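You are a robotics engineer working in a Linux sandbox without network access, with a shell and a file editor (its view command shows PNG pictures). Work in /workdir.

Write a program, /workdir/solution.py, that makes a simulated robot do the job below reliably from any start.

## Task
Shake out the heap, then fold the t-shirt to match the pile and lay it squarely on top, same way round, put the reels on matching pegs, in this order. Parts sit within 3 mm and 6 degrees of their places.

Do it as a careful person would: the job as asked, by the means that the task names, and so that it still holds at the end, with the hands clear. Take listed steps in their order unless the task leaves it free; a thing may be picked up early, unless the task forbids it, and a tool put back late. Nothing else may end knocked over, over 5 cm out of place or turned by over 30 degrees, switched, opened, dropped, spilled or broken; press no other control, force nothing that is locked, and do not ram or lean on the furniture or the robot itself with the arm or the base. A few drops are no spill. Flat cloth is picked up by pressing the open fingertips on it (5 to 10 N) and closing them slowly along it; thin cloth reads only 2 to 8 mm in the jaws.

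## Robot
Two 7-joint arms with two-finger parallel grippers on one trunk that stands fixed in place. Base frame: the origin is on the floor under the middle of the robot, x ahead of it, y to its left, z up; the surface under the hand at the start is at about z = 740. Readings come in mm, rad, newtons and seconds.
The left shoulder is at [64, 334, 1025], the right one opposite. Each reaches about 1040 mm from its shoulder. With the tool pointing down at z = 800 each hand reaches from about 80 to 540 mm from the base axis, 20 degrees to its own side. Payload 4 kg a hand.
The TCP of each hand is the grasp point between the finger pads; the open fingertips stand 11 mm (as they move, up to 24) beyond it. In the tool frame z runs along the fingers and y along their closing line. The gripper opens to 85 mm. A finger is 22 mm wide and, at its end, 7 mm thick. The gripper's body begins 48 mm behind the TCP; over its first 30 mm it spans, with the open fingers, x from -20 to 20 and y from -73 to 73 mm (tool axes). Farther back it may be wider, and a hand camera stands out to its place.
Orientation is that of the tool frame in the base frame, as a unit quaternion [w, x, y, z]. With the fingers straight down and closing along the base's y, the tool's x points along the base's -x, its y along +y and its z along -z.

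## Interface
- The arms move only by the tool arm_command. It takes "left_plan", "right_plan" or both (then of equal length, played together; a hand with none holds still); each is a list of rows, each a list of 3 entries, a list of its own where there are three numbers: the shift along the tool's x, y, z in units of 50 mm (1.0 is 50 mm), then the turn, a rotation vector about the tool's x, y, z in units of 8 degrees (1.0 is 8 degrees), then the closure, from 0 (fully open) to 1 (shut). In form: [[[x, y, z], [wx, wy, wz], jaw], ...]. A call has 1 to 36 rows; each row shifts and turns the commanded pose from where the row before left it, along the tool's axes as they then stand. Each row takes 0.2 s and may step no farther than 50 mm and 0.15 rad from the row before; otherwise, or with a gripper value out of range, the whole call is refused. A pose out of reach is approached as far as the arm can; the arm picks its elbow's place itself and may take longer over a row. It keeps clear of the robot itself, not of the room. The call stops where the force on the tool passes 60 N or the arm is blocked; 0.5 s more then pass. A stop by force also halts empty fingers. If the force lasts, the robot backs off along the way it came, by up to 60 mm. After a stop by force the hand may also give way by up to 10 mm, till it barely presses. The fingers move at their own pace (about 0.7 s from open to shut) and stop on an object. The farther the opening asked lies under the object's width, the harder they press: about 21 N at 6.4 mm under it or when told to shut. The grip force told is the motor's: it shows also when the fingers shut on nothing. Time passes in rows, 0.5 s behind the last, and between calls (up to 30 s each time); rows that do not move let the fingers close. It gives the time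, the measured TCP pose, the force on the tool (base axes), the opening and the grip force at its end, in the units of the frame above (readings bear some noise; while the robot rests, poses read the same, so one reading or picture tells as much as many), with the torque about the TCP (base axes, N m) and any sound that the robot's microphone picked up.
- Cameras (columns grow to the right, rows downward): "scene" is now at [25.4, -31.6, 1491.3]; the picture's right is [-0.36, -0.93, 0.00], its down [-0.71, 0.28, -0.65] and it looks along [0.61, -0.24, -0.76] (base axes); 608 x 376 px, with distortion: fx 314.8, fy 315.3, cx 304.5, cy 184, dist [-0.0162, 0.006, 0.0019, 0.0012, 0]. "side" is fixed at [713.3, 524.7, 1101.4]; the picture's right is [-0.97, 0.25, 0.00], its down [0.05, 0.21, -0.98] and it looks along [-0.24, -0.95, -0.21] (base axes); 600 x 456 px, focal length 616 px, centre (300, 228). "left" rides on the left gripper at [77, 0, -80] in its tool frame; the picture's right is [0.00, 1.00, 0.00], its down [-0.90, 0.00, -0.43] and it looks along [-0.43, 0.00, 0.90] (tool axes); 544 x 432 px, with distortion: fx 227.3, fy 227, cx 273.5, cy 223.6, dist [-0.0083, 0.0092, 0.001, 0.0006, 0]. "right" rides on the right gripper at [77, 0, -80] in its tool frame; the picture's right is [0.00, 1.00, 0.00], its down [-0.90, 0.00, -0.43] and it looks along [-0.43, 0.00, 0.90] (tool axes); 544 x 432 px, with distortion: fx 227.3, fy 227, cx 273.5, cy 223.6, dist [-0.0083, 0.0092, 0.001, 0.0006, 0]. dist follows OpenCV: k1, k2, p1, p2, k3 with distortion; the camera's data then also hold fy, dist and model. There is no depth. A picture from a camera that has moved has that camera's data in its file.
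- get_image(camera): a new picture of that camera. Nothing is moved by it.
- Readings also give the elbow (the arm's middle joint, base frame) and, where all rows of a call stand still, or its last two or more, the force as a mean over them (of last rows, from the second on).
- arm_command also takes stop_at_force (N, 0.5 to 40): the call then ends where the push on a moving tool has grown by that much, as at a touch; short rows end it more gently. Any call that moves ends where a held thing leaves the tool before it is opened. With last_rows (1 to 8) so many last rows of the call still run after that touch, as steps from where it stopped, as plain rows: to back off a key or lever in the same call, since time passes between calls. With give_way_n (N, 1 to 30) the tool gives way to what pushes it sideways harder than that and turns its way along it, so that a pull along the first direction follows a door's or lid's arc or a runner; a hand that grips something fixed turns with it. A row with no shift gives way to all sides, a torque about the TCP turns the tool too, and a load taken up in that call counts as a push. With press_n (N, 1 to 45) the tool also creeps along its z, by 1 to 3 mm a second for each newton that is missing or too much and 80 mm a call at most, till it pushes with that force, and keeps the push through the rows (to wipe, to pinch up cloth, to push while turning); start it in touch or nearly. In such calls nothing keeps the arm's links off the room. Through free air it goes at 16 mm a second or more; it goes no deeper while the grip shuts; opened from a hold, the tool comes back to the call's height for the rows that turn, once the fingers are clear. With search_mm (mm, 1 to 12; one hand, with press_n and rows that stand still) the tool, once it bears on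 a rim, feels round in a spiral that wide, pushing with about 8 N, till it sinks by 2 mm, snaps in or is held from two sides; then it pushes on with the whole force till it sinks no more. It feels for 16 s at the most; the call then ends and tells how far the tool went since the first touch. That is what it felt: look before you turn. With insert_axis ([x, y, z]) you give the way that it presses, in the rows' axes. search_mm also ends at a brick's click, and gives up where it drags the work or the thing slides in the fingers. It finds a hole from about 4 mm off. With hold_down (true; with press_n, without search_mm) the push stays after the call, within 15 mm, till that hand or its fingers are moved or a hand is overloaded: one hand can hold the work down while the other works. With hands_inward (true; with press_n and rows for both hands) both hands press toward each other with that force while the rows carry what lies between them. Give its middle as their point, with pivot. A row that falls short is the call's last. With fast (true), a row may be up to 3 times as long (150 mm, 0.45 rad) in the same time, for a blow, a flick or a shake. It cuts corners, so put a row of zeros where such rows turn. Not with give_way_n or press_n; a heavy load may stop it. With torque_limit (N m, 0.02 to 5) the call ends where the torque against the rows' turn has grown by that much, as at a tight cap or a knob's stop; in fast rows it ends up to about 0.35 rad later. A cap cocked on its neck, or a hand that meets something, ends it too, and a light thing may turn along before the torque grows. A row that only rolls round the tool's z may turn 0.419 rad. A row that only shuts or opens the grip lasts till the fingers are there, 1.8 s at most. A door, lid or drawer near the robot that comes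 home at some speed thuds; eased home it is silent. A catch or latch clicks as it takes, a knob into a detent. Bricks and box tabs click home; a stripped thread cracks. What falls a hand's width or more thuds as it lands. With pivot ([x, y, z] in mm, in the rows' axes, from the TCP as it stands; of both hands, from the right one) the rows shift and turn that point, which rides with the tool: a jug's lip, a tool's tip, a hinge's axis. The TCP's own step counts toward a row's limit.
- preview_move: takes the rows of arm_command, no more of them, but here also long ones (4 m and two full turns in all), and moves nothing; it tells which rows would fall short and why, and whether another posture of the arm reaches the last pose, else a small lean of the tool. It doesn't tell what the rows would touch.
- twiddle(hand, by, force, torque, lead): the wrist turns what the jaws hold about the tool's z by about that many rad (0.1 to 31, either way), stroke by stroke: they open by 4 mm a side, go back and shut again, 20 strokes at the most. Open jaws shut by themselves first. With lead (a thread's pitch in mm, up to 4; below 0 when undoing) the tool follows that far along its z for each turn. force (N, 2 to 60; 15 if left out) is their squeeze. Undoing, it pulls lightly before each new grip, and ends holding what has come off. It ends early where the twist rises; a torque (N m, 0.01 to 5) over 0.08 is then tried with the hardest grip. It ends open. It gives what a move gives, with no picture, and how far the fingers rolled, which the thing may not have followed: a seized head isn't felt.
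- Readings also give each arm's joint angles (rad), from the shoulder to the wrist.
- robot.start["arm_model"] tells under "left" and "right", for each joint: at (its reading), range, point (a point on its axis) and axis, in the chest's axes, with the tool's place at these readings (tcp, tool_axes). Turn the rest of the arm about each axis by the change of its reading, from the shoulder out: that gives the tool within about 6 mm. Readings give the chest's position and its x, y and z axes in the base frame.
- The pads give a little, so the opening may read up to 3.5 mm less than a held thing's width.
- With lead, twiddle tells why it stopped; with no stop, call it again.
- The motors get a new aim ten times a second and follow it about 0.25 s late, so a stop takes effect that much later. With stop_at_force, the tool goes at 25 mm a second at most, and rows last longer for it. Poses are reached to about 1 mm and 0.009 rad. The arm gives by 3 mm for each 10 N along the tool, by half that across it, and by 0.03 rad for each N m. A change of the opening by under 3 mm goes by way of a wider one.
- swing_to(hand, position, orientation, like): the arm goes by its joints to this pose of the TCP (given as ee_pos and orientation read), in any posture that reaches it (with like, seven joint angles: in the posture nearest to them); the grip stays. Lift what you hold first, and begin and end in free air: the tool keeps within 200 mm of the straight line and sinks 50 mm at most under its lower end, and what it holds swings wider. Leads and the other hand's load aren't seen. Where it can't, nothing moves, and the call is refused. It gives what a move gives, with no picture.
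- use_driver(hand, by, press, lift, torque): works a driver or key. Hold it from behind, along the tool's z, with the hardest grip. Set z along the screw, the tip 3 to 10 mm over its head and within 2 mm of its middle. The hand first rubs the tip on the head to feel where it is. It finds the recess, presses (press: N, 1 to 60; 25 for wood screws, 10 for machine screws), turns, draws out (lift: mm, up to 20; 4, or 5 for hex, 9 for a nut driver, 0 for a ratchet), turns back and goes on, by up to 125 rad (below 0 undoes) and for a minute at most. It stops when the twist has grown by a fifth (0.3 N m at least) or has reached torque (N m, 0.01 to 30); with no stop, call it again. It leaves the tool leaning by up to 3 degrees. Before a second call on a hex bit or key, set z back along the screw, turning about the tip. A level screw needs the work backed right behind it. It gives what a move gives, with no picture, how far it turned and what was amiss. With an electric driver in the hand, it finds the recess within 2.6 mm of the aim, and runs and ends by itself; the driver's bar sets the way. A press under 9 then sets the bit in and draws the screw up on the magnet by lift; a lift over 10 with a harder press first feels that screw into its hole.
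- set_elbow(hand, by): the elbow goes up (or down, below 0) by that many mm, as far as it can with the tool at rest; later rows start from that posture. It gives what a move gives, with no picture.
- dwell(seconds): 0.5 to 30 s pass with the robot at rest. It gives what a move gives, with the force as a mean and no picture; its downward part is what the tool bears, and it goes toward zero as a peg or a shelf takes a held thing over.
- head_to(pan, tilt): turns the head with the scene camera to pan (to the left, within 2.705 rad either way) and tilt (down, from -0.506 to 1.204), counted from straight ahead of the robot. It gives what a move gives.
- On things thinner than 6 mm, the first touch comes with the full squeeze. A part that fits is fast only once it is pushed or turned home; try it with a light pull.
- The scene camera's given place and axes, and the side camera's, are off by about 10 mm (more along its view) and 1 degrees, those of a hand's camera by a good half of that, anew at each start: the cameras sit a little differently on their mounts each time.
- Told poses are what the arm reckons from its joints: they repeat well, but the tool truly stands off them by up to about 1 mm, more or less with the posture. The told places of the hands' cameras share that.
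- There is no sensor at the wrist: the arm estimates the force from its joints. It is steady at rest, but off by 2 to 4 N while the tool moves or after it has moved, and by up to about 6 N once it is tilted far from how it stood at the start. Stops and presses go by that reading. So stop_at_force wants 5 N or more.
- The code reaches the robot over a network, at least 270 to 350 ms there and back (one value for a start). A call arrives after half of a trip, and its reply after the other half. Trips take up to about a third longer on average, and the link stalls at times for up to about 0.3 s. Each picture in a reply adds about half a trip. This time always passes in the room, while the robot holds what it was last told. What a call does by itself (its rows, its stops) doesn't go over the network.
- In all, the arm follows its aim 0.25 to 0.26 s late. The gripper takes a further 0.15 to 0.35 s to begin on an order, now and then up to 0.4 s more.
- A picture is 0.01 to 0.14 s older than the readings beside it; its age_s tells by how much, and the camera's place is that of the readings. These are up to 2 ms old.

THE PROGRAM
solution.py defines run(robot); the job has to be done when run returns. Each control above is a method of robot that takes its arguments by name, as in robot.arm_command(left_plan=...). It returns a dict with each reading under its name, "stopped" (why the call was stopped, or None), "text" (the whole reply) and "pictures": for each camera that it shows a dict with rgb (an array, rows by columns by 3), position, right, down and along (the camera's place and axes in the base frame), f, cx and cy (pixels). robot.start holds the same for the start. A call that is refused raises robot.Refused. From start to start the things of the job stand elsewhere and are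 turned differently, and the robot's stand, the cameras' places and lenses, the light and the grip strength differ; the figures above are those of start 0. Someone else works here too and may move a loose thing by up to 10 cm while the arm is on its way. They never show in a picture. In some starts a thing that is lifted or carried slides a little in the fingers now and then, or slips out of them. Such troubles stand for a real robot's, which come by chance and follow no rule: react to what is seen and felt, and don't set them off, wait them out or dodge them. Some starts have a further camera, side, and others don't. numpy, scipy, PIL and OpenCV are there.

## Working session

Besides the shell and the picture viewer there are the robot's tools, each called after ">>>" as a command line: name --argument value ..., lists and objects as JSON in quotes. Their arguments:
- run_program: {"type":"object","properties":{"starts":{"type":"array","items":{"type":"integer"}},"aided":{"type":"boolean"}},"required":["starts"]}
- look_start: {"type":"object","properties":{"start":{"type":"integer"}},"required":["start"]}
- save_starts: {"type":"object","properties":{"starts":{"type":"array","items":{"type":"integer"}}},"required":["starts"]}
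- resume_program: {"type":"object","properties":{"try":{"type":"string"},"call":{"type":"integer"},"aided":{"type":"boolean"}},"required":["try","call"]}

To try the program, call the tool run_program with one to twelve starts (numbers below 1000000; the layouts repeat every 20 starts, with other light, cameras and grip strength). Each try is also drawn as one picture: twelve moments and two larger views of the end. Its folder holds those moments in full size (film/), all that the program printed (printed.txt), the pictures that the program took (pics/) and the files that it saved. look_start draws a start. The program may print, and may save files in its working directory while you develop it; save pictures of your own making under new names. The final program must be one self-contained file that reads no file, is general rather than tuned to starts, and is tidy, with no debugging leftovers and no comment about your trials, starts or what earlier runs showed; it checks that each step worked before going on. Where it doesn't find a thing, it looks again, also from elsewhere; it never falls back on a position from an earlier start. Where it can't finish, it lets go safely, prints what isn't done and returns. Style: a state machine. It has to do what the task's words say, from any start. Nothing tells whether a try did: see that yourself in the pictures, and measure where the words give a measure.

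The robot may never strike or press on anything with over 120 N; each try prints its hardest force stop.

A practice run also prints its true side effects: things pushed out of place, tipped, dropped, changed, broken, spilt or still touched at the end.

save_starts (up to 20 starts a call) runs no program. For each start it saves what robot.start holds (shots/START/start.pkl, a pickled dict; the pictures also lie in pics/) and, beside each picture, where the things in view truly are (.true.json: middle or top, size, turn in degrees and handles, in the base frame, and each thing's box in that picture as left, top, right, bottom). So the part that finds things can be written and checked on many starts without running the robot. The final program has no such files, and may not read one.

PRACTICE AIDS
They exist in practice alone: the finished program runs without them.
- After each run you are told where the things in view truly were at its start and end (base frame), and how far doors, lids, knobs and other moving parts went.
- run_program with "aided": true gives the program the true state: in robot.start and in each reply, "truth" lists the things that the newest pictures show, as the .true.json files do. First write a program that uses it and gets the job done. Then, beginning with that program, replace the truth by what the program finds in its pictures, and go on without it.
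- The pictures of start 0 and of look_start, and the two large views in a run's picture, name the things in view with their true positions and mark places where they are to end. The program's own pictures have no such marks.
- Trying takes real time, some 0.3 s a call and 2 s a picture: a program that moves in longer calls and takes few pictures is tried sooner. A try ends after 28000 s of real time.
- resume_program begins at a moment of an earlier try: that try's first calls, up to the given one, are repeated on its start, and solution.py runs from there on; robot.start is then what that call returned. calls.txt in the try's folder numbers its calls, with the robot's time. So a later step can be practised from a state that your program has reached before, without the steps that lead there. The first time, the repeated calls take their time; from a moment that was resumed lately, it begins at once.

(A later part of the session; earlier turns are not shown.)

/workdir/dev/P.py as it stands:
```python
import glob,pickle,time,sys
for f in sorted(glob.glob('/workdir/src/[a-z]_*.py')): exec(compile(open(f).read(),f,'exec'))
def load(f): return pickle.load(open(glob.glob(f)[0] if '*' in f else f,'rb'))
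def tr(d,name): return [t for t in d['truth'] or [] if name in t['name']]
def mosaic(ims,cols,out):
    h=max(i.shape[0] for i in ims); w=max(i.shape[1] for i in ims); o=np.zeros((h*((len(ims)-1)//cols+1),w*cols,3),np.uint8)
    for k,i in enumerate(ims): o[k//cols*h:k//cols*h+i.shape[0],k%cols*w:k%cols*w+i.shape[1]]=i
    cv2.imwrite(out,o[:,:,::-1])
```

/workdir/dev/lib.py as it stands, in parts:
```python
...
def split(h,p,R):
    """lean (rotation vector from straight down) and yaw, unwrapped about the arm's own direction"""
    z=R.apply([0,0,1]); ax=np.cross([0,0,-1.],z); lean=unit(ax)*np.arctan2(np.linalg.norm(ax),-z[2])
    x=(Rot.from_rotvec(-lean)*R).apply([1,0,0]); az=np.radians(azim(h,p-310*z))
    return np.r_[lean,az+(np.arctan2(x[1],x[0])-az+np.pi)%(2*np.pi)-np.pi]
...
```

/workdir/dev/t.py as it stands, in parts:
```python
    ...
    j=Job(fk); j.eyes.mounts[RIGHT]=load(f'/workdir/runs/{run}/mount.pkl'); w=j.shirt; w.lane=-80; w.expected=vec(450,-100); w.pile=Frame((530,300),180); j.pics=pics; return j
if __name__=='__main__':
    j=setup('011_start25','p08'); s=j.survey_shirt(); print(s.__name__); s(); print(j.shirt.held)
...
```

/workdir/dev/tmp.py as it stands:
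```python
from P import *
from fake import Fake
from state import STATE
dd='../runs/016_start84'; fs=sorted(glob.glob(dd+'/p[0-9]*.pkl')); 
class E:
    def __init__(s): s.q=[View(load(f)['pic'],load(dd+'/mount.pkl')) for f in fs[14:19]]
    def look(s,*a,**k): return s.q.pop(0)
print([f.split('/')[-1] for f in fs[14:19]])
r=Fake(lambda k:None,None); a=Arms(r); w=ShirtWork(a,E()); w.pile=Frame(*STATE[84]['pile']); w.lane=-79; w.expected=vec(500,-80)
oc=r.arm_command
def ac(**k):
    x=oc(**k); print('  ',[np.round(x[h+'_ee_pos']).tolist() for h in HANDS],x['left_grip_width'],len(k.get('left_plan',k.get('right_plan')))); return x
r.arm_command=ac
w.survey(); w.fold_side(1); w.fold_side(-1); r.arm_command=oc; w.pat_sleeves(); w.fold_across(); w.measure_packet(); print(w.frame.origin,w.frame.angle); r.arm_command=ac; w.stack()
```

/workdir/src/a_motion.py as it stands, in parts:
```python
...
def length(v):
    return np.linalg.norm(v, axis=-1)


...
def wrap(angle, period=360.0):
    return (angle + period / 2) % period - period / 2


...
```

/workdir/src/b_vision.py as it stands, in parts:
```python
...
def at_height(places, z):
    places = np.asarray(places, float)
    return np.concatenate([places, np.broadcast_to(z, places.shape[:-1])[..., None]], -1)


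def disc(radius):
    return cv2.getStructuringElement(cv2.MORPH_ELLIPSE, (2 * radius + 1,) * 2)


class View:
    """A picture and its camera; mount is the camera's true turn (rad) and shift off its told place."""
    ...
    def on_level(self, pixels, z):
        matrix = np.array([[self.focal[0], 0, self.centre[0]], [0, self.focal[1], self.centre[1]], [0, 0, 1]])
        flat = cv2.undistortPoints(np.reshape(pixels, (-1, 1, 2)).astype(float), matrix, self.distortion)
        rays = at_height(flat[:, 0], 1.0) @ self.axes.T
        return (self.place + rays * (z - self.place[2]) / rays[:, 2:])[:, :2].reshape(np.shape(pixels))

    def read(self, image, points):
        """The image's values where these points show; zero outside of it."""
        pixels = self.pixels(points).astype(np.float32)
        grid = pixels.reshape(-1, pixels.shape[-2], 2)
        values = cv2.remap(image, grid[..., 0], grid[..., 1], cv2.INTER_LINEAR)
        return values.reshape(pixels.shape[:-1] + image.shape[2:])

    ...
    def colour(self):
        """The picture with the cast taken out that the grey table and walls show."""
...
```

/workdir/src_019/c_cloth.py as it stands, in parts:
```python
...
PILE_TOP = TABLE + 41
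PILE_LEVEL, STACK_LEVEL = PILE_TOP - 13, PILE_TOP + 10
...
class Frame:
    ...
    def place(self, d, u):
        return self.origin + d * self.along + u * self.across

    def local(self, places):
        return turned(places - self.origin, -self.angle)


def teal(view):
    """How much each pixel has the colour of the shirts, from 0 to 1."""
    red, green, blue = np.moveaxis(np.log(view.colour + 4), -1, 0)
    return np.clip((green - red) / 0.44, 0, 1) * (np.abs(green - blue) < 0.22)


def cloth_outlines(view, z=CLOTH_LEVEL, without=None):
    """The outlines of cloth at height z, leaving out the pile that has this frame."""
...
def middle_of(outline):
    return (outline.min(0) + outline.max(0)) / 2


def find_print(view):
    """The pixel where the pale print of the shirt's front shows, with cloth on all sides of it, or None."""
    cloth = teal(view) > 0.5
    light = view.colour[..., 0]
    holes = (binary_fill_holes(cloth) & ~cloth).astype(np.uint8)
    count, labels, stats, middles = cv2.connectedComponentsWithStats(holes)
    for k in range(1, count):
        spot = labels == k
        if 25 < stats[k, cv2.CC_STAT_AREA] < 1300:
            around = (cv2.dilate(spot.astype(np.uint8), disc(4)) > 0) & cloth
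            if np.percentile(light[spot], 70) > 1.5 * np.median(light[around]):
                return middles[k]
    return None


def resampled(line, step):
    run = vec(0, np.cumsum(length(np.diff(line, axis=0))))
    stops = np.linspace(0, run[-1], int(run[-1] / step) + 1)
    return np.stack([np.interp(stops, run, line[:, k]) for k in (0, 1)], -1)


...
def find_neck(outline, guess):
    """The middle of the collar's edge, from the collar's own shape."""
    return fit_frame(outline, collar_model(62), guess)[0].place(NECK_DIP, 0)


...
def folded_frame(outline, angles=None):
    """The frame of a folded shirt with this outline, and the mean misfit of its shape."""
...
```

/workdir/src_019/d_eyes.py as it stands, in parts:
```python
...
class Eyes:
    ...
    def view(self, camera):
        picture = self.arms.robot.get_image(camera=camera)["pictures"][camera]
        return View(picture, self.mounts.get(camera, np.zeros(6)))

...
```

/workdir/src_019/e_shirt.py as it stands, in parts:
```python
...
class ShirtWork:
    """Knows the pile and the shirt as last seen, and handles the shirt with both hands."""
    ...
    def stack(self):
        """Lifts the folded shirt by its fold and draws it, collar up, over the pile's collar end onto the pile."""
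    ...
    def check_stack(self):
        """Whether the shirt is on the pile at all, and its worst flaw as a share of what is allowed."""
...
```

```bash
cd /workdir; for d in runs/019_*; do echo $d $(ls $d/pics | grep 'left.png' | sort -n | tr '\n' ' '); done; cat runs/019_start213/pics/166_left.json; cat runs/019_start213/printed.txt | head -20
cat > dev/ev.py <<'EOF'
from P import *
import os,json
from PIL import Image
def pic(f):
    j=json.load(open(f[:-4]+'.json')); j['rgb']=np.array(Image.open(f).convert('RGB')); return j
def outline_in(v,z):
    os_=cloth_outlines(v,z); c=v.on_level(v.centre+(0,-60),z)
    return min(os_,key=lambda o:length(middle_of(o)-c)) if os_ else None
def pairs(dd):
    fs=sorted(glob.glob(dd+'/pics/*_left.png'),key=lambda f:int(os.path.basename(f).split('_')[0]))
    fs=[f for f in fs if int(os.path.basename(f).split('_')[0])>0]
    num=lambda f:int(os.path.basename(f).split('_')[0])
    out=[];k=0
    while k<len(fs)-1:
        if 8<num(fs[k+1])-num(fs[k])<30: out.append((fs[k],fs[k+1])); k+=2
        else: k+=1
    return out
if __name__=='__main__':
  ims=[]
  for dd in sys.argv[3:]:
    for a,b in pairs(dd):
        va,v=View(pic(a)),View(pic(b)); bare=outline_in(va,PILE_LEVEL); outline=outline_in(v,STACK_LEVEL)
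        P,_=folded_frame(bare); F,mis=folded_frame(outline,[P.angle]); B,L=P.local(bare),P.local(outline); px_=find_print(v)
        w=ShirtWork(None,None); w.pile=P; w.bare_pile=bare; w.pile_from_above=lambda z:(v,outline)
        D,U=np.meshgrid(np.arange(-40,240,.9),np.arange(130,-130,-.9),indexing='ij'); pl=P.place(D[...,None],U[...,None])
        im=v.read(v.rgb,at_height(pl,PILE_TOP+10)); im=np.clip(im.astype(float)*150/np.percentile(im,75).clip(60),0,255).astype(np.uint8)
        px=lambda L:np.stack([(130-L[:,1])/.9,(L[:,0]+40)/.9],-1).astype(np.int32)
        cv2.polylines(im,[px(B)],True,(255,0,0),1)
        n=os.path.basename(b).split('_')[0]
        print(dd.split('start')[1],n,'flaw',np.round(w.check_stack()[1],2),'shift',(P.local(F.place(97.5,0))-(97.5,0)).round(),'ang',round(wrap(F.angle-P.angle),1),'mis',round(mis,1),'over',(B.min(0)-L.min(0)).round(),(L.max(0)-B.max(0)).round(),'neck',P.local(find_neck(outline,F)).round(),'print',None if px_ is None else P.local(v.on_level(px_,STACK_LEVEL+8)).round())
        cv2.putText(im,dd.split('start')[1]+f'/{n}',(3,12),0,0.45,(255,255,0)); ims.append(im)
  mosaic(ims,int(sys.argv[2]),sys.argv[1])
EOF
cd dev; python ev.py ../v/ev19.png 5 ../runs/019_*
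```

```text
runs/019_start208 000_left.png 182_left.png 197_left.png
runs/019_start209 000_left.png 186_left.png 201_left.png
runs/019_start210 000_left.png 320_left.png 334_left.png 485_left.png 499_left.png
runs/019_start211 000_left.png 266_left.png 281_left.png 655_left.png 810_left.png 823_left.png
runs/019_start212 000_left.png 311_left.png 325_left.png
runs/019_start213 000_left.png 166_left.png 181_left.png 337_left.png 351_left.png 568_left.png 582_left.png 858_left.png 872_left.png 1049_left.png 1062_left.png 1225_left.png 1238_left.png
runs/019_start214 000_left.png 318_left.png 332_left.png
runs/019_start215 000_left.png 289_left.png 304_left.png
runs/019_start216 000_left.png 202_left.png 217_left.png 394_left.png 408_left.png
runs/019_start217 000_left.png 221_left.png 236_left.png
runs/019_start218 000_left.png 205_left.png 220_left.png
runs/019_start219 000_left.png 366_left.png 381_left.png
{"position": [548.2, 382.0, 1166.9], "right": [0.0149, -0.994, 0.1081], "down": [-0.9265, 0.027, 0.3754], "along": [-0.376, -0.1057, -0.9206], "f": 227.3, "cx": 273.5, "cy": 223.6, "fy": 227.0, "dist": [-0.0083, 0.0092, 0.001, 0.0006, 0], "model": "radial", "age_s": 0.112}Setback: the reel is not where it was
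Not done: laying it squarely on the pile
208 197 flaw 0.77 shift [ 3. -1.] ang -1.6 mis 4.6 over [6. 0.] [16. -0.] neck [15. 16.] print [137.  10.]
209 201 flaw 0.61 shift [-1.  4.] ang -1.9 mis 2.7 over [ 7. -1.] [2. 7.] neck [10. 10.] print [134.   6.]
210 334 flaw 0.91 shift [12. -3.] ang -0.5 mis 4.2 over [-0.  3.] [20.  1.] neck [10. -3.] print [159.  -0.]
210 499 flaw 0.84 shift [9. 2.] ang -2.7 mis 4.4 over [-0.  4.] [18. 14.] neck [10. -1.] print [151.   4.]
211 281 flaw 0.89 shift [ 5. -2.] ang 1.3 mis 3.8 over [3. 2.] [11. -3.] neck [ 17. -19.] print [142.  -3.]
211 823 flaw 0.46 shift [-1.  4.] ang 3.0 mis 2.4 over [9. 0.] [5. 9.] neck [ 7. -8.] print [129.   6.]
212 325 flaw 0.53 shift [-5.  1.] ang 1.1 mis 2.9 over [ 8. 11.] [-1.  8.] neck [4. 5.] print [129.   9.]
213 181 flaw inf shift [2. 1.] ang -1.4 mis 2.8 over [7. 0.] [5. 2.] neck [9. 1.] print [ -51. -229.]
213 351 flaw inf shift [-1.  1.] ang -2.5 mis 3.6 over [10. -2.] [4. 4.] neck [5. 8.] print [ -50. -230.]
213 582 flaw inf shift [-6.  5.] ang -2.4 mis 3.2 over [10.  8.] [-1. 16.] neck [4. 6.] print [ -51. -229.]
213 872 flaw inf shift [2. 2.] ang 2.6 mis 3.9 over [10.  3.] [10.  6.] neck [ 6. -8.] print [ -50. -230.]
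213 1062 flaw inf shift [-3.  5.] ang -0.3 mis 3.3 over [ 8. -4.] [ 5. 11.] neck [6. 1.] print [ -51. -229.]
213 1238 flaw inf shift [1. 2.] ang 0.5 mis 4.2 over [ 7. -3.] [5. 1.] neck [ 7. -4.] print [ -51. -229.]
214 332 flaw 0.72 shift [-1. -1.] ang 1.8 mis 2.9 over [8. 8.] [ 4. 13.] neck [  5. -14.] print [134.  -8.]
215 304 flaw 0.61 shift [-2. -1.] ang 2.4 mis 2.6 over [9. 7.] [2. 5.] neck [  7. -10.] print [126.   5.]
216 217 flaw 0.97 shift [-1.  6.] ang -3.4 mis 2.4 over [10.  8.] [ 5. 14.] neck [ 8. 16.] print [138.  16.]
216 408 flaw 0.72 shift [-1.  4.] ang 0.4 mis 2.0 over [5. 7.] [2. 6.] neck [12. -1.] print [132.  10.]
217 236 flaw 0.53 shift [-6. -3.] ang 1.8 mis 3.2 over [9. 6.] [ 4. -2.] neck [ 3. -3.] print [128.   7.]
218 220 flaw 0.56 shift [4. 3.] ang -0.5 mis 3.1 over [ 6. -4.] [7. 6.] neck [10.  7.] print [141.   4.]
219 381 flaw 0.68 shift [-5.  2.] ang 2.3 mis 2.8 over [10. 15.] [0. 7.] neck [ 5. -0.] print [129.   4.]
```

View /workdir/v/ev19.png

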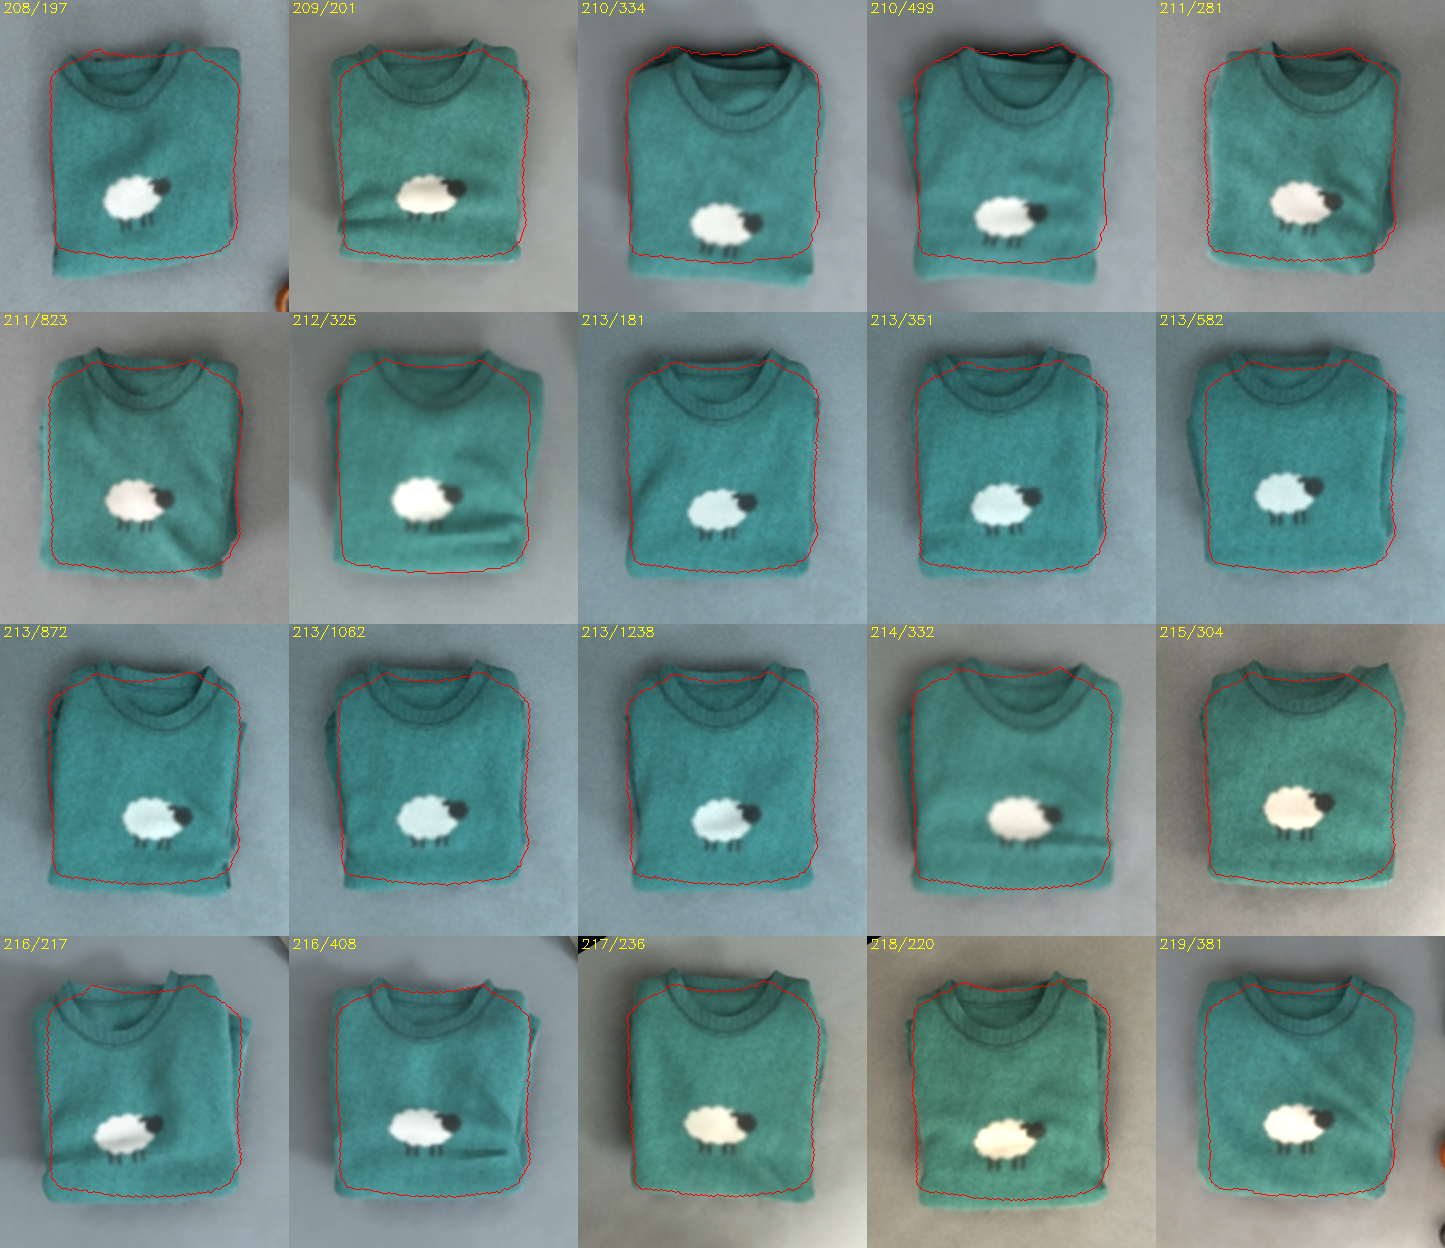

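View /workdir/runs/019_start213/pics/1238_left.png

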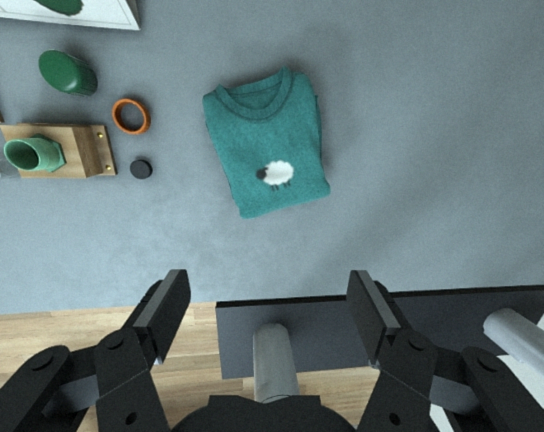

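```bash
cd /workdir; python - <<'EOF'
s=open('src/c_cloth.py').read()
old=s[s.index('def find_print(view):'):s.index('def resampled(')]
new='''def find_print(view):
    """The pixel where the pale print of the shirt's front shows inside a large patch of cloth, or None."""
    cloth = teal(view) > 0.5
    light = view.colour[..., 0]
    _, patches = cv2.connectedComponents(binary_fill_holes(cloth).astype(np.uint8))
    sizes = np.bincount(patches.ravel())
    sizes[0] = 0
    holes = ((sizes > sizes.max() / 3)[patches] & ~cloth).astype(np.uint8)
    count, labels, stats, middles = cv2.connectedComponentsWithStats(holes)
    for k in range(1, count):
        if 25 < stats[k, cv2.CC_STAT_AREA] < 1300:
            spot = labels == k
            around = (cv2.dilate(spot.astype(np.uint8), disc(4)) > 0) & cloth
            if np.percentile(light[spot], 70) > 1.5 * np.median(light[around]):
                return middles[k]
    return None


'''
open('src/c_cloth.py','w').write(s.replace(old,new))
open('dev/oldprint.py','w').write(old.replace('def find_print','def old_print'))
EOF
cd dev; cat > cmp_print.py <<'EOF'
from ev import *
exec(open('oldprint.py').read())
from multiprocessing import Pool
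def one(f):
    v=View(pic(f)); a,b=old_print(v),find_print(v)
    return f,a,b
fs=[f for f in sorted(glob.glob('../runs/01[5-9]*/pics/*.png')) if not f.endswith('side.png')]
print(len(fs))
with Pool(8) as p: r=p.map(one,fs,chunksize=20)
d=[(f,a,b) for f,a,b in r if (a is None)!=(b is None) or (a is not None and np.abs(a-b).max()>2)]
print(len(d), sum(b is not None for f,a,b in r))
pickle.dump(r,open('prints.pkl','wb'))
import collections
print(collections.Counter((f.split('/')[2],f.split('_')[-1]) for f,a,b in d))
EOF
nproc; time python cmp_print.py
```

```text
2
2362
12 408
Counter({('019_start213', 'left.png'): 12})
real	0m32.074s
user	0m56.229s
sys	0m6.764s
```

```bash
cd /workdir/dev; python ev.py ../v/ev213.png 6 ../runs/019_start213; cat ../src/f_reels.py
```

```text
213 181 flaw 0.48 shift [2. 1.] ang -1.4 mis 2.8 over [7. 0.] [5. 2.] neck [9. 1.] print [136.   3.]
213 351 flaw 0.6 shift [-1.  1.] ang -2.5 mis 3.6 over [10. -2.] [4. 4.] neck [5. 8.] print [132.   7.]
213 582 flaw 0.86 shift [-6.  5.] ang -2.4 mis 3.2 over [10.  8.] [-1. 16.] neck [4. 6.] print [121.  12.]
213 872 flaw 0.66 shift [2. 2.] ang 2.6 mis 3.9 over [10.  3.] [10.  6.] neck [ 6. -8.] print [134.  -8.]
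213 1062 flaw 0.63 shift [-3.  5.] ang -0.3 mis 3.3 over [ 8. -4.] [ 5. 11.] neck [6. 1.] print [132.   4.]
213 1238 flaw 0.7 shift [1. 2.] ang 0.5 mis 4.2 over [ 7. -3.] [5. 1.] neck [ 7. -4.] print [135.  -1.]


# ---------------------------------------------------------------------------------------------
# Putting reels on pegs
# ---------------------------------------------------------------------------------------------

REEL_OPENING, GRIP_HEIGHT, GRIP_DEPTH, STRAY_DEPTH = 48.0, 21.0, 12.0, 9.0
SEATED_TOP = BOARD_TOP + REEL_HEIGHT
CARRY_RISE = BOARD_TOP + REEL_HEIGHT + 10 - TABLE
WITH_REEL = (24.0, 0.12)
FREE_SPOTS = np.array([(x, y) for x in (670, 570) for y in (-230, -140, -50)], float)
FAR_PLACES = [(850, -500), (850, -250), (750, 50), (280, -560), (330, 0), (560, 200)]


def leaning_pose(point, depth, tilt, yaws):
    """Poses with this point between the fingers, so far from their tips, leaning along the yaw."""
    yaws = np.asarray(yaws, float)[..., None]
    poses = np.concatenate([point + 0 * yaws, tilt * towards(yaws[..., 0]), yaws], -1)
    poses[..., :3] += depth * rotation_of(poses).apply([0, 0, 1])
    return poses


def reel_pose(place, foot, tilt, yaws):
    """Poses that hold an upright reel standing at this place and height."""
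    return leaning_pose(vec(place, foot + GRIP_HEIGHT), GRIP_DEPTH, tilt, yaws)


def reel_cost(poses, openings, obstacles):
    """Grows as the right arm nears its limits and as its hand nears the obstacles, which are balls."""
    balls, cost = arm_shape(RIGHT, poses)
    local = np.array([(x, side, z) for x in (-7, 0, 7) for side in (1, -1) for z in (-4, -14, -24, -34)], float)
    local = local * (1, 0, 1) + local * (0, 1, 0) * (np.reshape(openings, (-1, 1, 1)) / 2 + 4)
    fingers = at_height(poses[:, None, :3] + local @ rotation_of(poses).inv().as_matrix(), 4.0)
    gap = np.minimum(clearance(fingers, obstacles), clearance(balls[:, 2:], obstacles) + 12)
    return cost + (np.maximum(6 - gap, 0) / 1.6) ** 2


def plan_reel_grip(place, peg, obstacles):
    """The lean and the yaws at both ends that keep the arm in reach and the fingers off other things."""
    best = None
    for tilt in (0, 8, -8, 15, -15, 19, -19, 24, -24):
        ends = []
        for end, foot in ((place, TABLE), (peg, BOARD_TOP)):
            yaws = bearing(end - SHOULDER[RIGHT][:2]) + np.arange(-130, 131, 10)
            others = obstacles[length(obstacles[:, :2] - end) > 12]
            ends.append((yaws, reel_cost(reel_pose(end, foot, tilt, yaws), REEL_OPENING, others)
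                         + arm_shape(RIGHT, reel_pose(end, TABLE + CARRY_RISE, tilt, yaws))[1]))
        (picks, pick_cost), (puts, put_cost) = ends
        total = pick_cost[:, None] + put_cost + ((picks[:, None] - puts) / 50) ** 2 + (tilt / 15) ** 2
        i, j = np.unravel_index(np.argmin(total), total.shape)
        if best is None or total[i, j] < best[0]:
            best = total[i, j], tilt, picks[i], puts[j]
    return best[1:]


def plan_stray_grip(centre, axis, obstacles, tried):
    """The pose and the opening to take a reel however it lies, and the lean to set it down with.

    Held across its axis, the reel is stood upright by that lean; held otherwise, it is only moved.
    Poses like those that were tried before are avoided."""
    yaws = bearing(centre - SHOULDER[RIGHT]) + np.arange(-135, 136, 3)
    skew = np.degrees(np.arcsin(np.abs(towards(yaws + 90) @ axis[:2])))
    askew = np.minimum(skew, 90 - skew)
    openings = towards(skew) @ (2 * REEL_RADIUS, REEL_HEIGHT) + 10 + askew / 4
    turn = wrap(60 - np.degrees(np.arctan2(axis[2], towards(yaws) @ axis[:2])), 180) + 30
    plans = []
    for tilt, offset in itertools.product((-30, -22, -12, 0, 12, 24, 36, 46, 56), (0, -7, 7)):
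        poses = leaning_pose(centre + offset * at_height(towards(yaws), 0), STRAY_DEPTH, tilt, yaws)
        standing = np.clip(tilt + turn, -24, 56)
        short = np.abs(tilt + turn - standing)
        stands = (short < 24) & (skew < 16)
        cost = (np.maximum(*[reel_cost(poses, openings - closed, obstacles) for closed in (0, 6 + askew / 2)])
                + np.minimum((askew / 5) ** 2, 10) + (tilt / 40) ** 2 + abs(offset) / 3
                + np.where(stands, (short / 10) ** 2, 9) + sum(12 * (length(poses - pose) < 22) for pose in tried))
        k = np.argmin(cost)
        plans.append((cost[k], poses[k], openings[k], standing[k] if stands[k] else tilt))
    return min(plans, key=lambda plan: plan[0])[1:]


def merged(rows, reach):
    """Averages the rows whose first two entries lie within reach of each other."""
    groups = []
    for row in rows:
        group = next((g for g in groups if length(g[0][:2] - row[:2]) < reach), None)
        if group is None:
            groups.append([row])
        else:
            group.append(row)
    return np.reshape([np.median(group, 0) for group in groups], (-1, rows.shape[1]))


class ReelWork:
    """Finds pegs and reels and moves one reel at a time, with the right hand."""

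    def __init__(self, arms, eyes):
        self.arms, self.eyes = arms, eyes
        self.middle = self.resting_pose = None
        self.pegs = np.zeros((0, 3))
        self.reels = np.zeros((0, 3))
        self.filled, self.spots_used, self.grips_tried = set(), set(), []

    # Looking

    def find_pegs(self):
        for place in [self.middle + (110, 0)] + SEARCH_PLACES:
            rough = peg_discs(self.eyes.look(RIGHT, vec(place, BOARD_TOP), 230), TABLE_GRID)
            if len(rough) < 2:
                continue
            board = vec(rough[:, :2].mean(0), BOARD_TOP)
            outward = bearing(board - SHOULDER[RIGHT])
            found = [peg_discs(self.eyes.look(RIGHT, board, 115, yaws=[outward + turn]), Grid.around(board, 170, 1.5))
                     for turn in (-25, 60)]
            self.pegs = merged(np.vstack(found), 8)
            if len(self.pegs) >= len(rough):
                return
        raise Setback("the pegs were not found")

    def find_reels(self, wanted):
        """Looks for the reels that stand on the table, from more places while hues are missing."""
        holes, views = np.zeros((0, 2)), []
        groups = [self.middle] + [FREE_SPOTS[k] for k in self.spots_used]
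        stances = [(place, lean) for place in groups for lean in ((0, -22), (24, 0))]
        for place, lean in stances + [(place, (10, -10)) for place in SEARCH_PLACES[1:3]]:
            views.append(self.eyes.look(RIGHT, vec(place, REEL_TOP), 190, lean=lean))
            holes = np.vstack([holes, reel_holes(views[-1], TABLE_GRID)])
            places = [p for p in merged(holes, 14) if ground_at(p, self.pegs) == TABLE]
            wool = [sum(wool_chroma(view, p) for view in views) for p in places]
            self.reels = np.reshape([vec(p, bearing(w)) for p, w in zip(places, wool)], (-1, 3))
            if len(views) >= len(stances) and all(self.reel_for(peg) is not None for peg in wanted):
                return

    def reel_for(self, peg):
        """The index of the reel whose hue is nearest to this peg's, and nearer to it than to any other."""
        gaps = np.abs(wrap(self.reels[:, None, 2] - self.pegs[:, 2]))
        fitting = [k for k in np.argsort(gaps[:, peg]) if gaps[k].argmin() == peg and gaps[k, peg] < 15]
        return fitting[0] if fitting else None

    def close_views(self, place, distance=115):
        outward = bearing(place - SHOULDER[RIGHT][:2])
        return [self.eyes.look(RIGHT, vec(place, TABLE + 24), distance, yaws=[outward + 50 * side],
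                               lean=turned((8, -18 * side), outward)) for side in (-1, 1)]

    def likely_places(self, peg):
        """Yields groups of places where this peg's reel may be, looking farther afield as it goes."""
        tried = [self.pegs[peg, :2]]
        if self.reel_for(peg) is not None:
            yield self.reels[[self.reel_for(peg)], :2]
        for count, place in enumerate([FREE_SPOTS[k] for k in self.spots_used] + SEARCH_PLACES + FAR_PLACES):
            view = self.eyes.look(RIGHT, vec(place, TABLE), 260, yaws=[bearing(place - SHOULDER[RIGHT][:2])])
            unknown = [hole for hole in reel_holes(view, TABLE_GRID)
                       if length(np.vstack([self.reels, self.pegs])[:, :2] - hole).min() > 20]
            for patch in list(wool_patches(view, TABLE_GRID, self.pegs[peg, 2])[:3]) + unknown:
                if length(np.array(tried) - patch).min() > 30:
                    tried.append(patch)
                    yield patch[None]
            if count == len(self.spots_used):
                yield self.pegs[:, :2]

    def find_stray(self, peg):
        """The middle and the axis of this peg's reel, wherever and however it lies, or None."""
        for places in self.likely_places(peg):
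            views = self.close_views(places.mean(0), 115 + np.ptp(places[:, 0]) / 5)
            centre, axis, score = max((fit_reel(views, self.pegs, peg, p) for p in places), key=lambda fit: fit[2])
            if score > 0.76:
                return centre, axis
        return None

    def is_seated(self, peg, centre, axis):
        offset = centre - vec(self.pegs[peg, :2], SEATED_TOP - REEL_HEIGHT / 2)
        return length(offset[:2]) < 5 and abs(offset[2]) < 6 and axis[2] > 0.95

    def check_pegs(self):
        """Looks at the board for the pegs that have their own reel seated on them."""
        views = self.close_views(self.pegs[:, :2].mean(0), 150)
        fits = {peg: fit_reel(views, self.pegs, peg, self.pegs[peg, :2]) for peg in self.filled}
        self.filled = {peg for peg, (centre, axis, score) in fits.items()
                       if score > 0.55 and self.is_seated(peg, centre, axis)}

    def hole_near(self, place, z, reach):
        holes = reel_holes(self.eyes.view(RIGHT), Grid.around(place, 45, 1.0), z, shaded=True)
        holes = holes[length(holes - place) < reach]
        return holes[0] if len(holes) else None

    def obstacles(self):
        """Balls that cover the pegs and the reels, as far as they are known."""
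        reels = [vec(reel[:2], TABLE) for reel in self.reels] + [vec(self.pegs[k, :2], BOARD_TOP) for k in self.filled]
        return np.array([vec(peg[:2], BOARD_TOP + z, 5) for peg in self.pegs for z in (6, 14, 22, 30)]
                        + [vec(foot + (0, 0, z), 18) for foot in reels for z in (8, 18, 28)])

    # Handling

    def holds_reel(self):
        return self.arms.opening[RIGHT] == 0 and self.arms.width(RIGHT) > 25

    def grip(self, *approach):
        if self.arms.move(*[{RIGHT: pose} for pose in approach], stop_at_force=8):
            raise Setback("the fingers met something beside the reel")
        self.arms.move({RIGHT: None, "open": 0, "rows": 2})
        self.resting_pose = approach[-1]
        if not self.holds_reel():
            raise Setback("the fingers did not close on the reel")

    def carry(self, *poses):
        if self.arms.move(*[{RIGHT: pose} for pose in poses], pace=WITH_REEL) or not self.holds_reel():
            raise Setback("the reel was lost on the way")

    def pick(self, index, peg):
        """Takes up a standing reel and brings it over the peg."""
        arms, place, target = self.arms, self.reels[index, :2], self.pegs[peg, :2]
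        tilt, yaw, put_yaw = plan_reel_grip(place, target, self.obstacles())
        arms.travel(RIGHT, reel_pose(place, TABLE + 110, tilt, yaw))
        arms.move({RIGHT: reel_pose(place, TABLE + 48, tilt, yaw), "open": REEL_OPENING, "rows": 3})
        place = self.hole_near(place, REEL_TOP, 8)
        if place is None:
            raise Setback("the reel is not where it was")
        self.grip(reel_pose(place, TABLE + 36, tilt, yaw), reel_pose(place, TABLE, tilt, yaw))
        self.reels = np.delete(self.reels, index, 0)
        self.carry(reel_pose(place, TABLE + CARRY_RISE, tilt, yaw),
                   reel_pose(target, TABLE + CARRY_RISE, tilt, put_yaw))

    def put(self, peg):
        arms, target = self.arms, self.pegs[peg, :2]
        hole = self.hole_near(target, REEL_TOP + CARRY_RISE, 15)
        if hole is None:
            raise Setback("the reel does not show in the hand")
        above = arms.pose(RIGHT) + vec(target - hole, 0, 0, 0, 0)
        seated = above - vec(0, 0, TABLE + CARRY_RISE - BOARD_TOP - 0.5, 0, 0, 0)
        arms.move({RIGHT: above, "rows": 2}, {RIGHT: seated}, stop_at_force=8)
        if arms.pose(RIGHT)[2] > seated[2] + 16 and self.holds_reel():
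            down = arms.rotation(RIGHT).inv().apply([0, 0, -1]).tolist()
            arms.move({RIGHT: None, "rows": 3}, press_n=8, search_mm=6, insert_axis=down)
        if arms.pose(RIGHT)[2] > seated[2] + 16:
            raise Setback("the reel did not go onto its peg")
        self.let_go()
        self.filled.add(peg)

    def stand_up(self, centre, axis):
        """Takes a stray reel to a free spot on the table and sets it down there, upright if it can."""
        arms = self.arms
        self.reels = self.reels[length(self.reels[:, :2] - centre[:2]) > 20]
        obstacles = self.obstacles()
        others = obstacles[length(obstacles[:, :2] - centre[:2]) > 8]
        pose, opening, tilt = plan_stray_grip(centre, axis, others, self.grips_tried)
        self.grips_tried.append(pose)
        held_axis = rotation_of(pose).inv().apply(axis)
        options = []
        for k, spot in enumerate(FREE_SPOTS):
            outward = unit(spot - SHOULDER[RIGHT][:2])
            yaws = bearing(outward) + np.arange(-130, 131, 10)
            poses = leaning_pose(vec(spot, TABLE + REEL_HEIGHT / 2), STRAY_DEPTH, tilt, yaws)
            cost = (reel_cost(poses, FULL_OPENING, obstacles) + ((yaws - pose[5]) / 90) ** 2 + k / 10
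                    + 6 * (rotation_of(poses).apply(held_axis)[:, :2] @ outward) ** 2)
            options.append((cost.min() + 99 * (length(obstacles[:, :2] - spot).min() < 70), k, poses[cost.argmin()]))
        _, spot, goal = min(options, key=lambda option: option[0])

        back = vec(-rotation_of(pose).apply([0, 0, 1]), 0, 0, 0)
        up = vec(0, 0, 80, 0, 0, 0)
        if not arms.travel(RIGHT, pose + 50 * back + up):
            raise Setback("the hand cannot get to the reel")
        arms.move({RIGHT: pose + 50 * back, "open": opening, "rows": 3})
        self.grip(pose)
        self.spots_used.add(spot)
        self.carry(pose + up, goal + up)
        self.resting_pose = goal
        self.put_back()

    def put_back(self):
        """Sets a reel that is still in the hand down on the table, and frees the hand."""
        if self.holds_reel():
            here, down = self.arms.pose(RIGHT), self.resting_pose
            z = max(here[2], down[2] + CARRY_RISE + 10)
            self.arms.move(*[{RIGHT: vec(pose[:2], z, pose[3:])} for pose in (here, down)], pace=WITH_REEL)
            self.arms.move({RIGHT: down}, stop_at_force=6)
        self.let_go()

    def let_go(self):
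        pose = self.arms.pose(RIGHT)
        if self.arms.opening[RIGHT] == 0:
            self.arms.set_opening([RIGHT], max(self.arms.width(RIGHT), 2 * REEL_RADIUS) + 10)
        clear = pose - vec(24 * rotation_of(pose).apply([0, 0, 1]), 0, 0, 0)
        self.arms.move({RIGHT: clear, "rows": 2}, {RIGHT: clear + vec(0, 0, 50, 0, 0, 0)})
```

```bash
cd /workdir; ls runs/019_start208 runs/019_start208/film; for d in runs/019_*; do echo "== $d"; cat $d/printed.txt; tail -1 $d/calls.txt; done
```

```text
runs/019_start208:
calls.txt
film
film.png
pics
printed.txt
solution.py

runs/019_start208/film:
00_0s.png
01_30s.png
02_64s.png
03_89s.png
04_116s.png
05_150s.png
06_220s.png
07_261s.png
08_331s.png
09_419s.png
10_575s.png
11_655s.png
== runs/019_start208
241 654.9 s swing_to
== runs/019_start209
Setback: the reel is not where it was
253 680.4 s swing_to
== runs/019_start210
520 1405.8 s swing_to
== runs/019_start211
Setback: the folded shirt does not match the pile
Setback: the reel was lost on the way
883 2307.3 s swing_to
== runs/019_start212
358 977.7 s swing_to
== runs/019_start213
Setback: the reel is not where it was
Not done: laying it squarely on the pile
1258 3559.1 s swing_to
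== runs/019_start214
364 958.7 s swing_to
== runs/019_start215
337 911.9 s swing_to
== runs/019_start216
435 1159.7 s swing_to
== runs/019_start217
274 731.5 s swing_to
== runs/019_start218
264 747.6 s swing_to
== runs/019_start219
Setback: the folded shirt does not match the pile
408 1112.4 s swing_to
```

```bash
cd /workdir/dev; python ov2.py ../v/ov18.png 6 ../runs/018_* | cut -c1-260; python - <<'EOF'
from P import *
f=sorted(glob.glob('../runs/018_start111/p*_left*'))[-1]
d=load(f)
for t in d['truth']:
    if 'mended' in t['name'] or 'folded' in t['name']: print(t)
EOF
```

```text
00 25 shift [-4. -4.] ang 0.0 mis 2.6 over [7. 6.] [-0. -2.] print [131.   1.] | T c [ 4. -4.] neck [-99.   1.] z781 top 818 size None yaw None
01 21 shift [-4. -3.] ang -1.4 mis 4.5 over [8. 1.] [ 5. -3.] print [133.   1.] | T c [ 5. -1.] neck [-101.    1.] z779 top 814 size None yaw None
02 21 shift [ 1. -0.] ang 3.0 mis 3.5 over [12.  6.] [8. 5.] print [132.  -7.] | T c [10. -2.] neck [-100.  -10.] z782 top 814 size None yaw None
03 31 shift [-1. -2.] ang 0.8 mis 2.5 over [ 7. 14.] [ 5. 14.] print [135.  -1.] | T c [ 7. -1.] neck [-95.  -3.] z782 top 809 size None yaw None
04 26 shift [0. 1.] ang 4.1 mis 2.8 over [9. 4.] [9. 6.] print [139.   5.] | T c [10.  2.] neck [-95.  -4.] z782 top 813 size None yaw None
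05 26 shift [ 4. -6.] ang 2.5 mis 2.6 over [ 2. 12.] [8. 3.] print [137.  -4.] | T c [13. -4.] neck [-89. -10.] z782 top 815 size None yaw None
06 21 shift [-0. -4.] ang 0.1 mis 2.1 over [10.  9.] [8. 2.] print [137.   1.] | T c [11. -2.] neck [-99.   1.] z782 top 814 size None yaw None
07 21 shift [-1. -2.] ang -0.8 mis 3.3 over [4. 1.] [4. 1.] print [140.   0.] | T c [9. 1.] neck [-92.  -3.] z782 top 815 size None yaw None
08 22 shift [-4. -4.] ang 3.3 mis 2.8 over [10. 14.] [1. 3.] print [126.   7.] | T c [ 5. -5.] neck [-101.   -4.] z780 top 816 size None yaw None
10 24 shift [ 2. -4.] ang -2.1 mis 4.1 over [6. 2.] [12. -3.] print [138.   1.] | T c [13. -5.] neck [-97.  -5.] z782 top 810 size None yaw None
11 23 shift [ 1. -4.] ang 4.9 mis 1.8 over [ 8. 12.] [9. 4.] print [138.   6.] | T c [10. -5.] neck [-92.  -7.] z782 top 817 size None yaw None
16 21 shift [ 2. -6.] ang -2.4 mis 2.7 over [5. 5.] [9. 1.] print [138.  -1.] | T c [12. -5.] neck [-90.   4.] z782 top 816 size None yaw None
{'name': 'mended teal t-shirt', 'centre': [548.0, 337.0, 795.0], 'corners': [[444.0, 279.0, 801.0], [623.0, 230.0, 790.0], [658.0, 397.0, 793.0], [490.0, 437.0, 795.0]], 'top_z': 817.0, 'own_corners': [[641.0, 364.0, 790.0], [597.0, 257.0, 788.0], [602.0, 329.0, 791.0], [553.0, 348.0, 786.0]], 'lies_open': 0.3, 'neck': [645.0, 304.0, 782.0]}
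{'name': 'folded teal t-shirt', 'centre': [556.0, 329.0, 770.0], 'size': [180.0, 199.0, 20.0], 'yaw': -110.0, 'tilt': 0, 'foot_top_z': [760.0, 781.0]}
{'name': 'folded teal t-shirt', 'centre': [559.0, 332.0, 750.0], 'size': [180.0, 199.0, 20.0], 'yaw': -112.0, 'tilt': 0, 'foot_top_z': [737.0, 762.0]}
```

View /workdir/runs/019_start209/film.png

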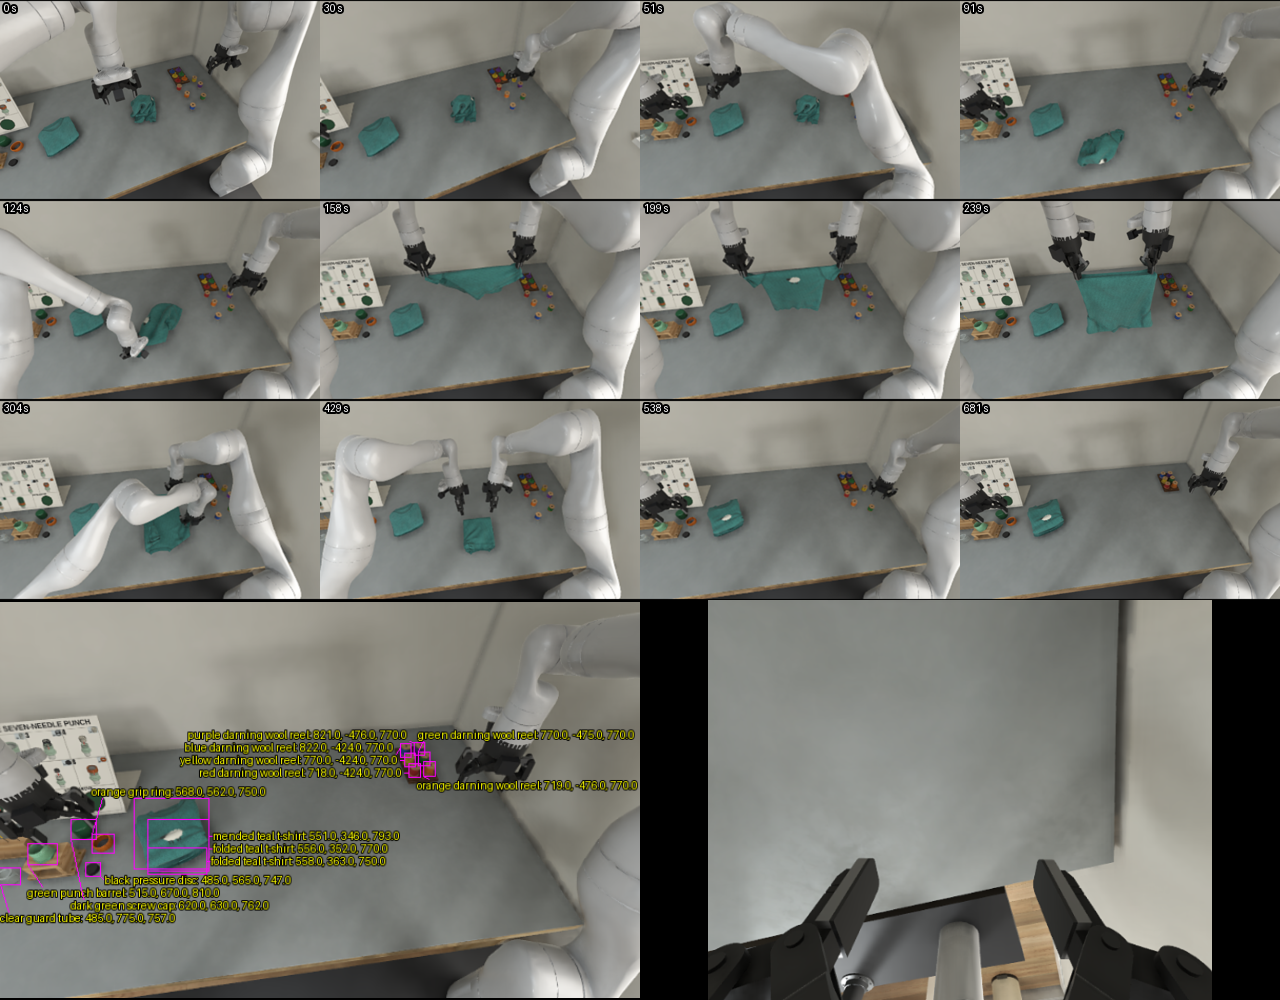

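```bash
cd /workdir; sed -i 's/^PASSABLE_FLAWS = .*/PASSABLE_FLAWS = (0.75, 0.75, 0.85, 1.0)/' src/g_job.py; cat src/[a-z]_*.py > solution.py; diff solution.py solution_019.py; python -c "import ast;ast.parse(open('solution.py').read())"; python -m pyflakes solution.py 2>/dev/null; cd dev; timeout 500 python tmp.py | tail -8; cd ..; cp solution.py solution_020.py; cp -r src src_020
```

```text
650c650
<     """The pixel where the pale print of the shirt's front shows inside a large patch of cloth, or None."""
---
>     """The pixel where the pale print of the shirt's front shows, with cloth on all sides of it, or None."""
653,656c653
<     _, patches = cv2.connectedComponents(binary_fill_holes(cloth).astype(np.uint8))
<     sizes = np.bincount(patches.ravel())
<     sizes[0] = 0
<     holes = ((sizes > sizes.max() / 3)[patches] & ~cloth).astype(np.uint8)
---
>     holes = (binary_fill_holes(cloth) & ~cloth).astype(np.uint8)
658a656
>         spot = labels == k
660d657
<             spot = labels == k
1536c1533
< PASSABLE_FLAWS = (0.75, 0.75, 0.85, 1.0)
---
> PASSABLE_FLAWS = (0.8, 0.85, 1.0)
[329.91291518 -82.38972648] 0.09207519255889451
   [[516.0, -16.0, 794.0], [516.0, -147.0, 795.0]] 60.00000000000001 4
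   [[516.0, -16.0, 765.0], [516.0, -147.0, 795.0]] 60.00000000000001 3
   [[516.0, -16.0, 765.0], [516.0, -147.0, 765.0]] 60.00000000000001 3
   [[516.0, -16.0, 758.0], [516.0, -147.0, 758.0]] 3 6
   [[368.0, 345.0, 826.0], [370.0, 204.0, 824.0]] 3 33
   [[368.0, 345.0, 826.0], [370.0, 204.0, 824.0]] 30.000000000000007 1
   [[329.0, 345.0, 945.0], [327.0, 200.0, 942.0]] 30.000000000000007 6
```

```bash
cd /workdir; cat src/a_motion.py | head -60; grep -n "#" solution.py | grep -v -- "-----"
```

```text
"""Shakes out a t-shirt, folds it, lays it on the pile and puts the reels on the pegs of their colours.

The job is a state machine (Job, at the end); every step is checked in a picture or by the readings."""

import contextlib
import functools
import itertools

import cv2
import numpy as np
from scipy.ndimage import binary_fill_holes, map_coordinates, maximum_filter1d
from scipy.optimize import least_squares
from scipy.spatial import cKDTree
from scipy.spatial.transform import Rotation

# Millimetres and degrees in the base frame, unless said otherwise.
LEFT, RIGHT = "left", "right"
HANDS, OTHER = (LEFT, RIGHT), {LEFT: RIGHT, RIGHT: LEFT}
TABLE = 740.0
SHOULDER = {LEFT: np.array([60.0, 330.0, 1025.0]), RIGHT: np.array([60.0, -330.0, 1025.0])}
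UPPER_ARM, FOREARM, WRIST_TO_TIP = 421.0, 314.0, 334.0
TCP_TO_TIP = 24.3
FULL_OPENING = 85.0
REST = {LEFT: (440.0, 470.0, 960.0), RIGHT: (450.0, -450.0, 960.0)}
WALL_Y = -670.0
# The arms keep off the table's cluttered left end: beyond these x and y, and below these z.
CLUTTER = np.array([(440.0, 530.0, TABLE + 110), (660.0, 515.0, TABLE + 280)])
HOVER = 115.0
TOOL_DOWN = Rotation.from_euler("x", 180, degrees=True)

# Balls (x, y, z from the fingertips in tool axes, radius) that cover a hand.
HAND_BALLS = np.array([
    (0, 14, -20, 16), (0, -14, -20, 16), (0, 34, -68, 26), (0, -34, -68, 26), (0, 26, -108, 38),
    (0, -26, -108, 38), (0, 0, -160, 48), (77, 0, -122, 40), (-35, 0, -175, 40), (55, 0, -190, 42),
    (0, 0, -225, 48), (0, 0, -280, 50), (0, 0, -334, 56)], float)
TRUNK_BALLS = np.array([(0, 0, z, 125) for z in (800, 920, 1040, 1160, 1280, 1400, 1500)], float)

# Paces as (mm, rad) for each row.
GENTLE, BRISK, FAST = (48.0, 0.145), (80.0, 0.26), (130.0, 0.40)


class Setback(Exception):
    """A step did not have its effect."""


def vec(*values):
    return np.hstack(values).astype(float)


def unit(v):
    return v / (np.linalg.norm(v, axis=-1, keepdims=True) + 1e-9)


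def length(v):
    return np.linalg.norm(v, axis=-1)


def bearing(v):
    return np.degrees(np.arctan2(v[..., 1], v[..., 0]))

16:# Millimetres and degrees in the base frame, unless said otherwise.
26:# The arms keep off the table's cluttered left end: beyond these x and y, and below these z.
31:# Balls (x, y, z from the fingertips in tool axes, radius) that cover a hand.
38:# Paces as (mm, rad) for each row.
77:# Arms. A pose is (x, y, z, lean x, lean y, yaw): the place of the shut fingertips, how far and
78:# which way the fingers point off the vertical, and the side that the hand's camera is on.
320:# Pictures
427:# Reels and pegs
596:# Cloth. In a garment's own frame, d runs from the collar's corners toward the hem and u across.
776:# Looking with the hands' cameras
820:# Spreading, folding and stacking the shirt
829:# The ways of the grips as (run toward the collar, rise, lean): off the table, and down onto the pile.
859:    # Looking
962:    # Gripping
1023:    # Spreading
1129:    # Folding
1201:    # Stacking
1222:            # A hand that cannot lean so far pulls the cloth a little farther, and may end a little lower.
1250:# Putting reels on pegs
1348:    # Looking
1436:    # Handling
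1531:# The job as a state machine
1535:# The worst flaw of the stack that is let pass at each try, as a share of what is allowed.
1577:    # The shirt
1663:    # The reels
```

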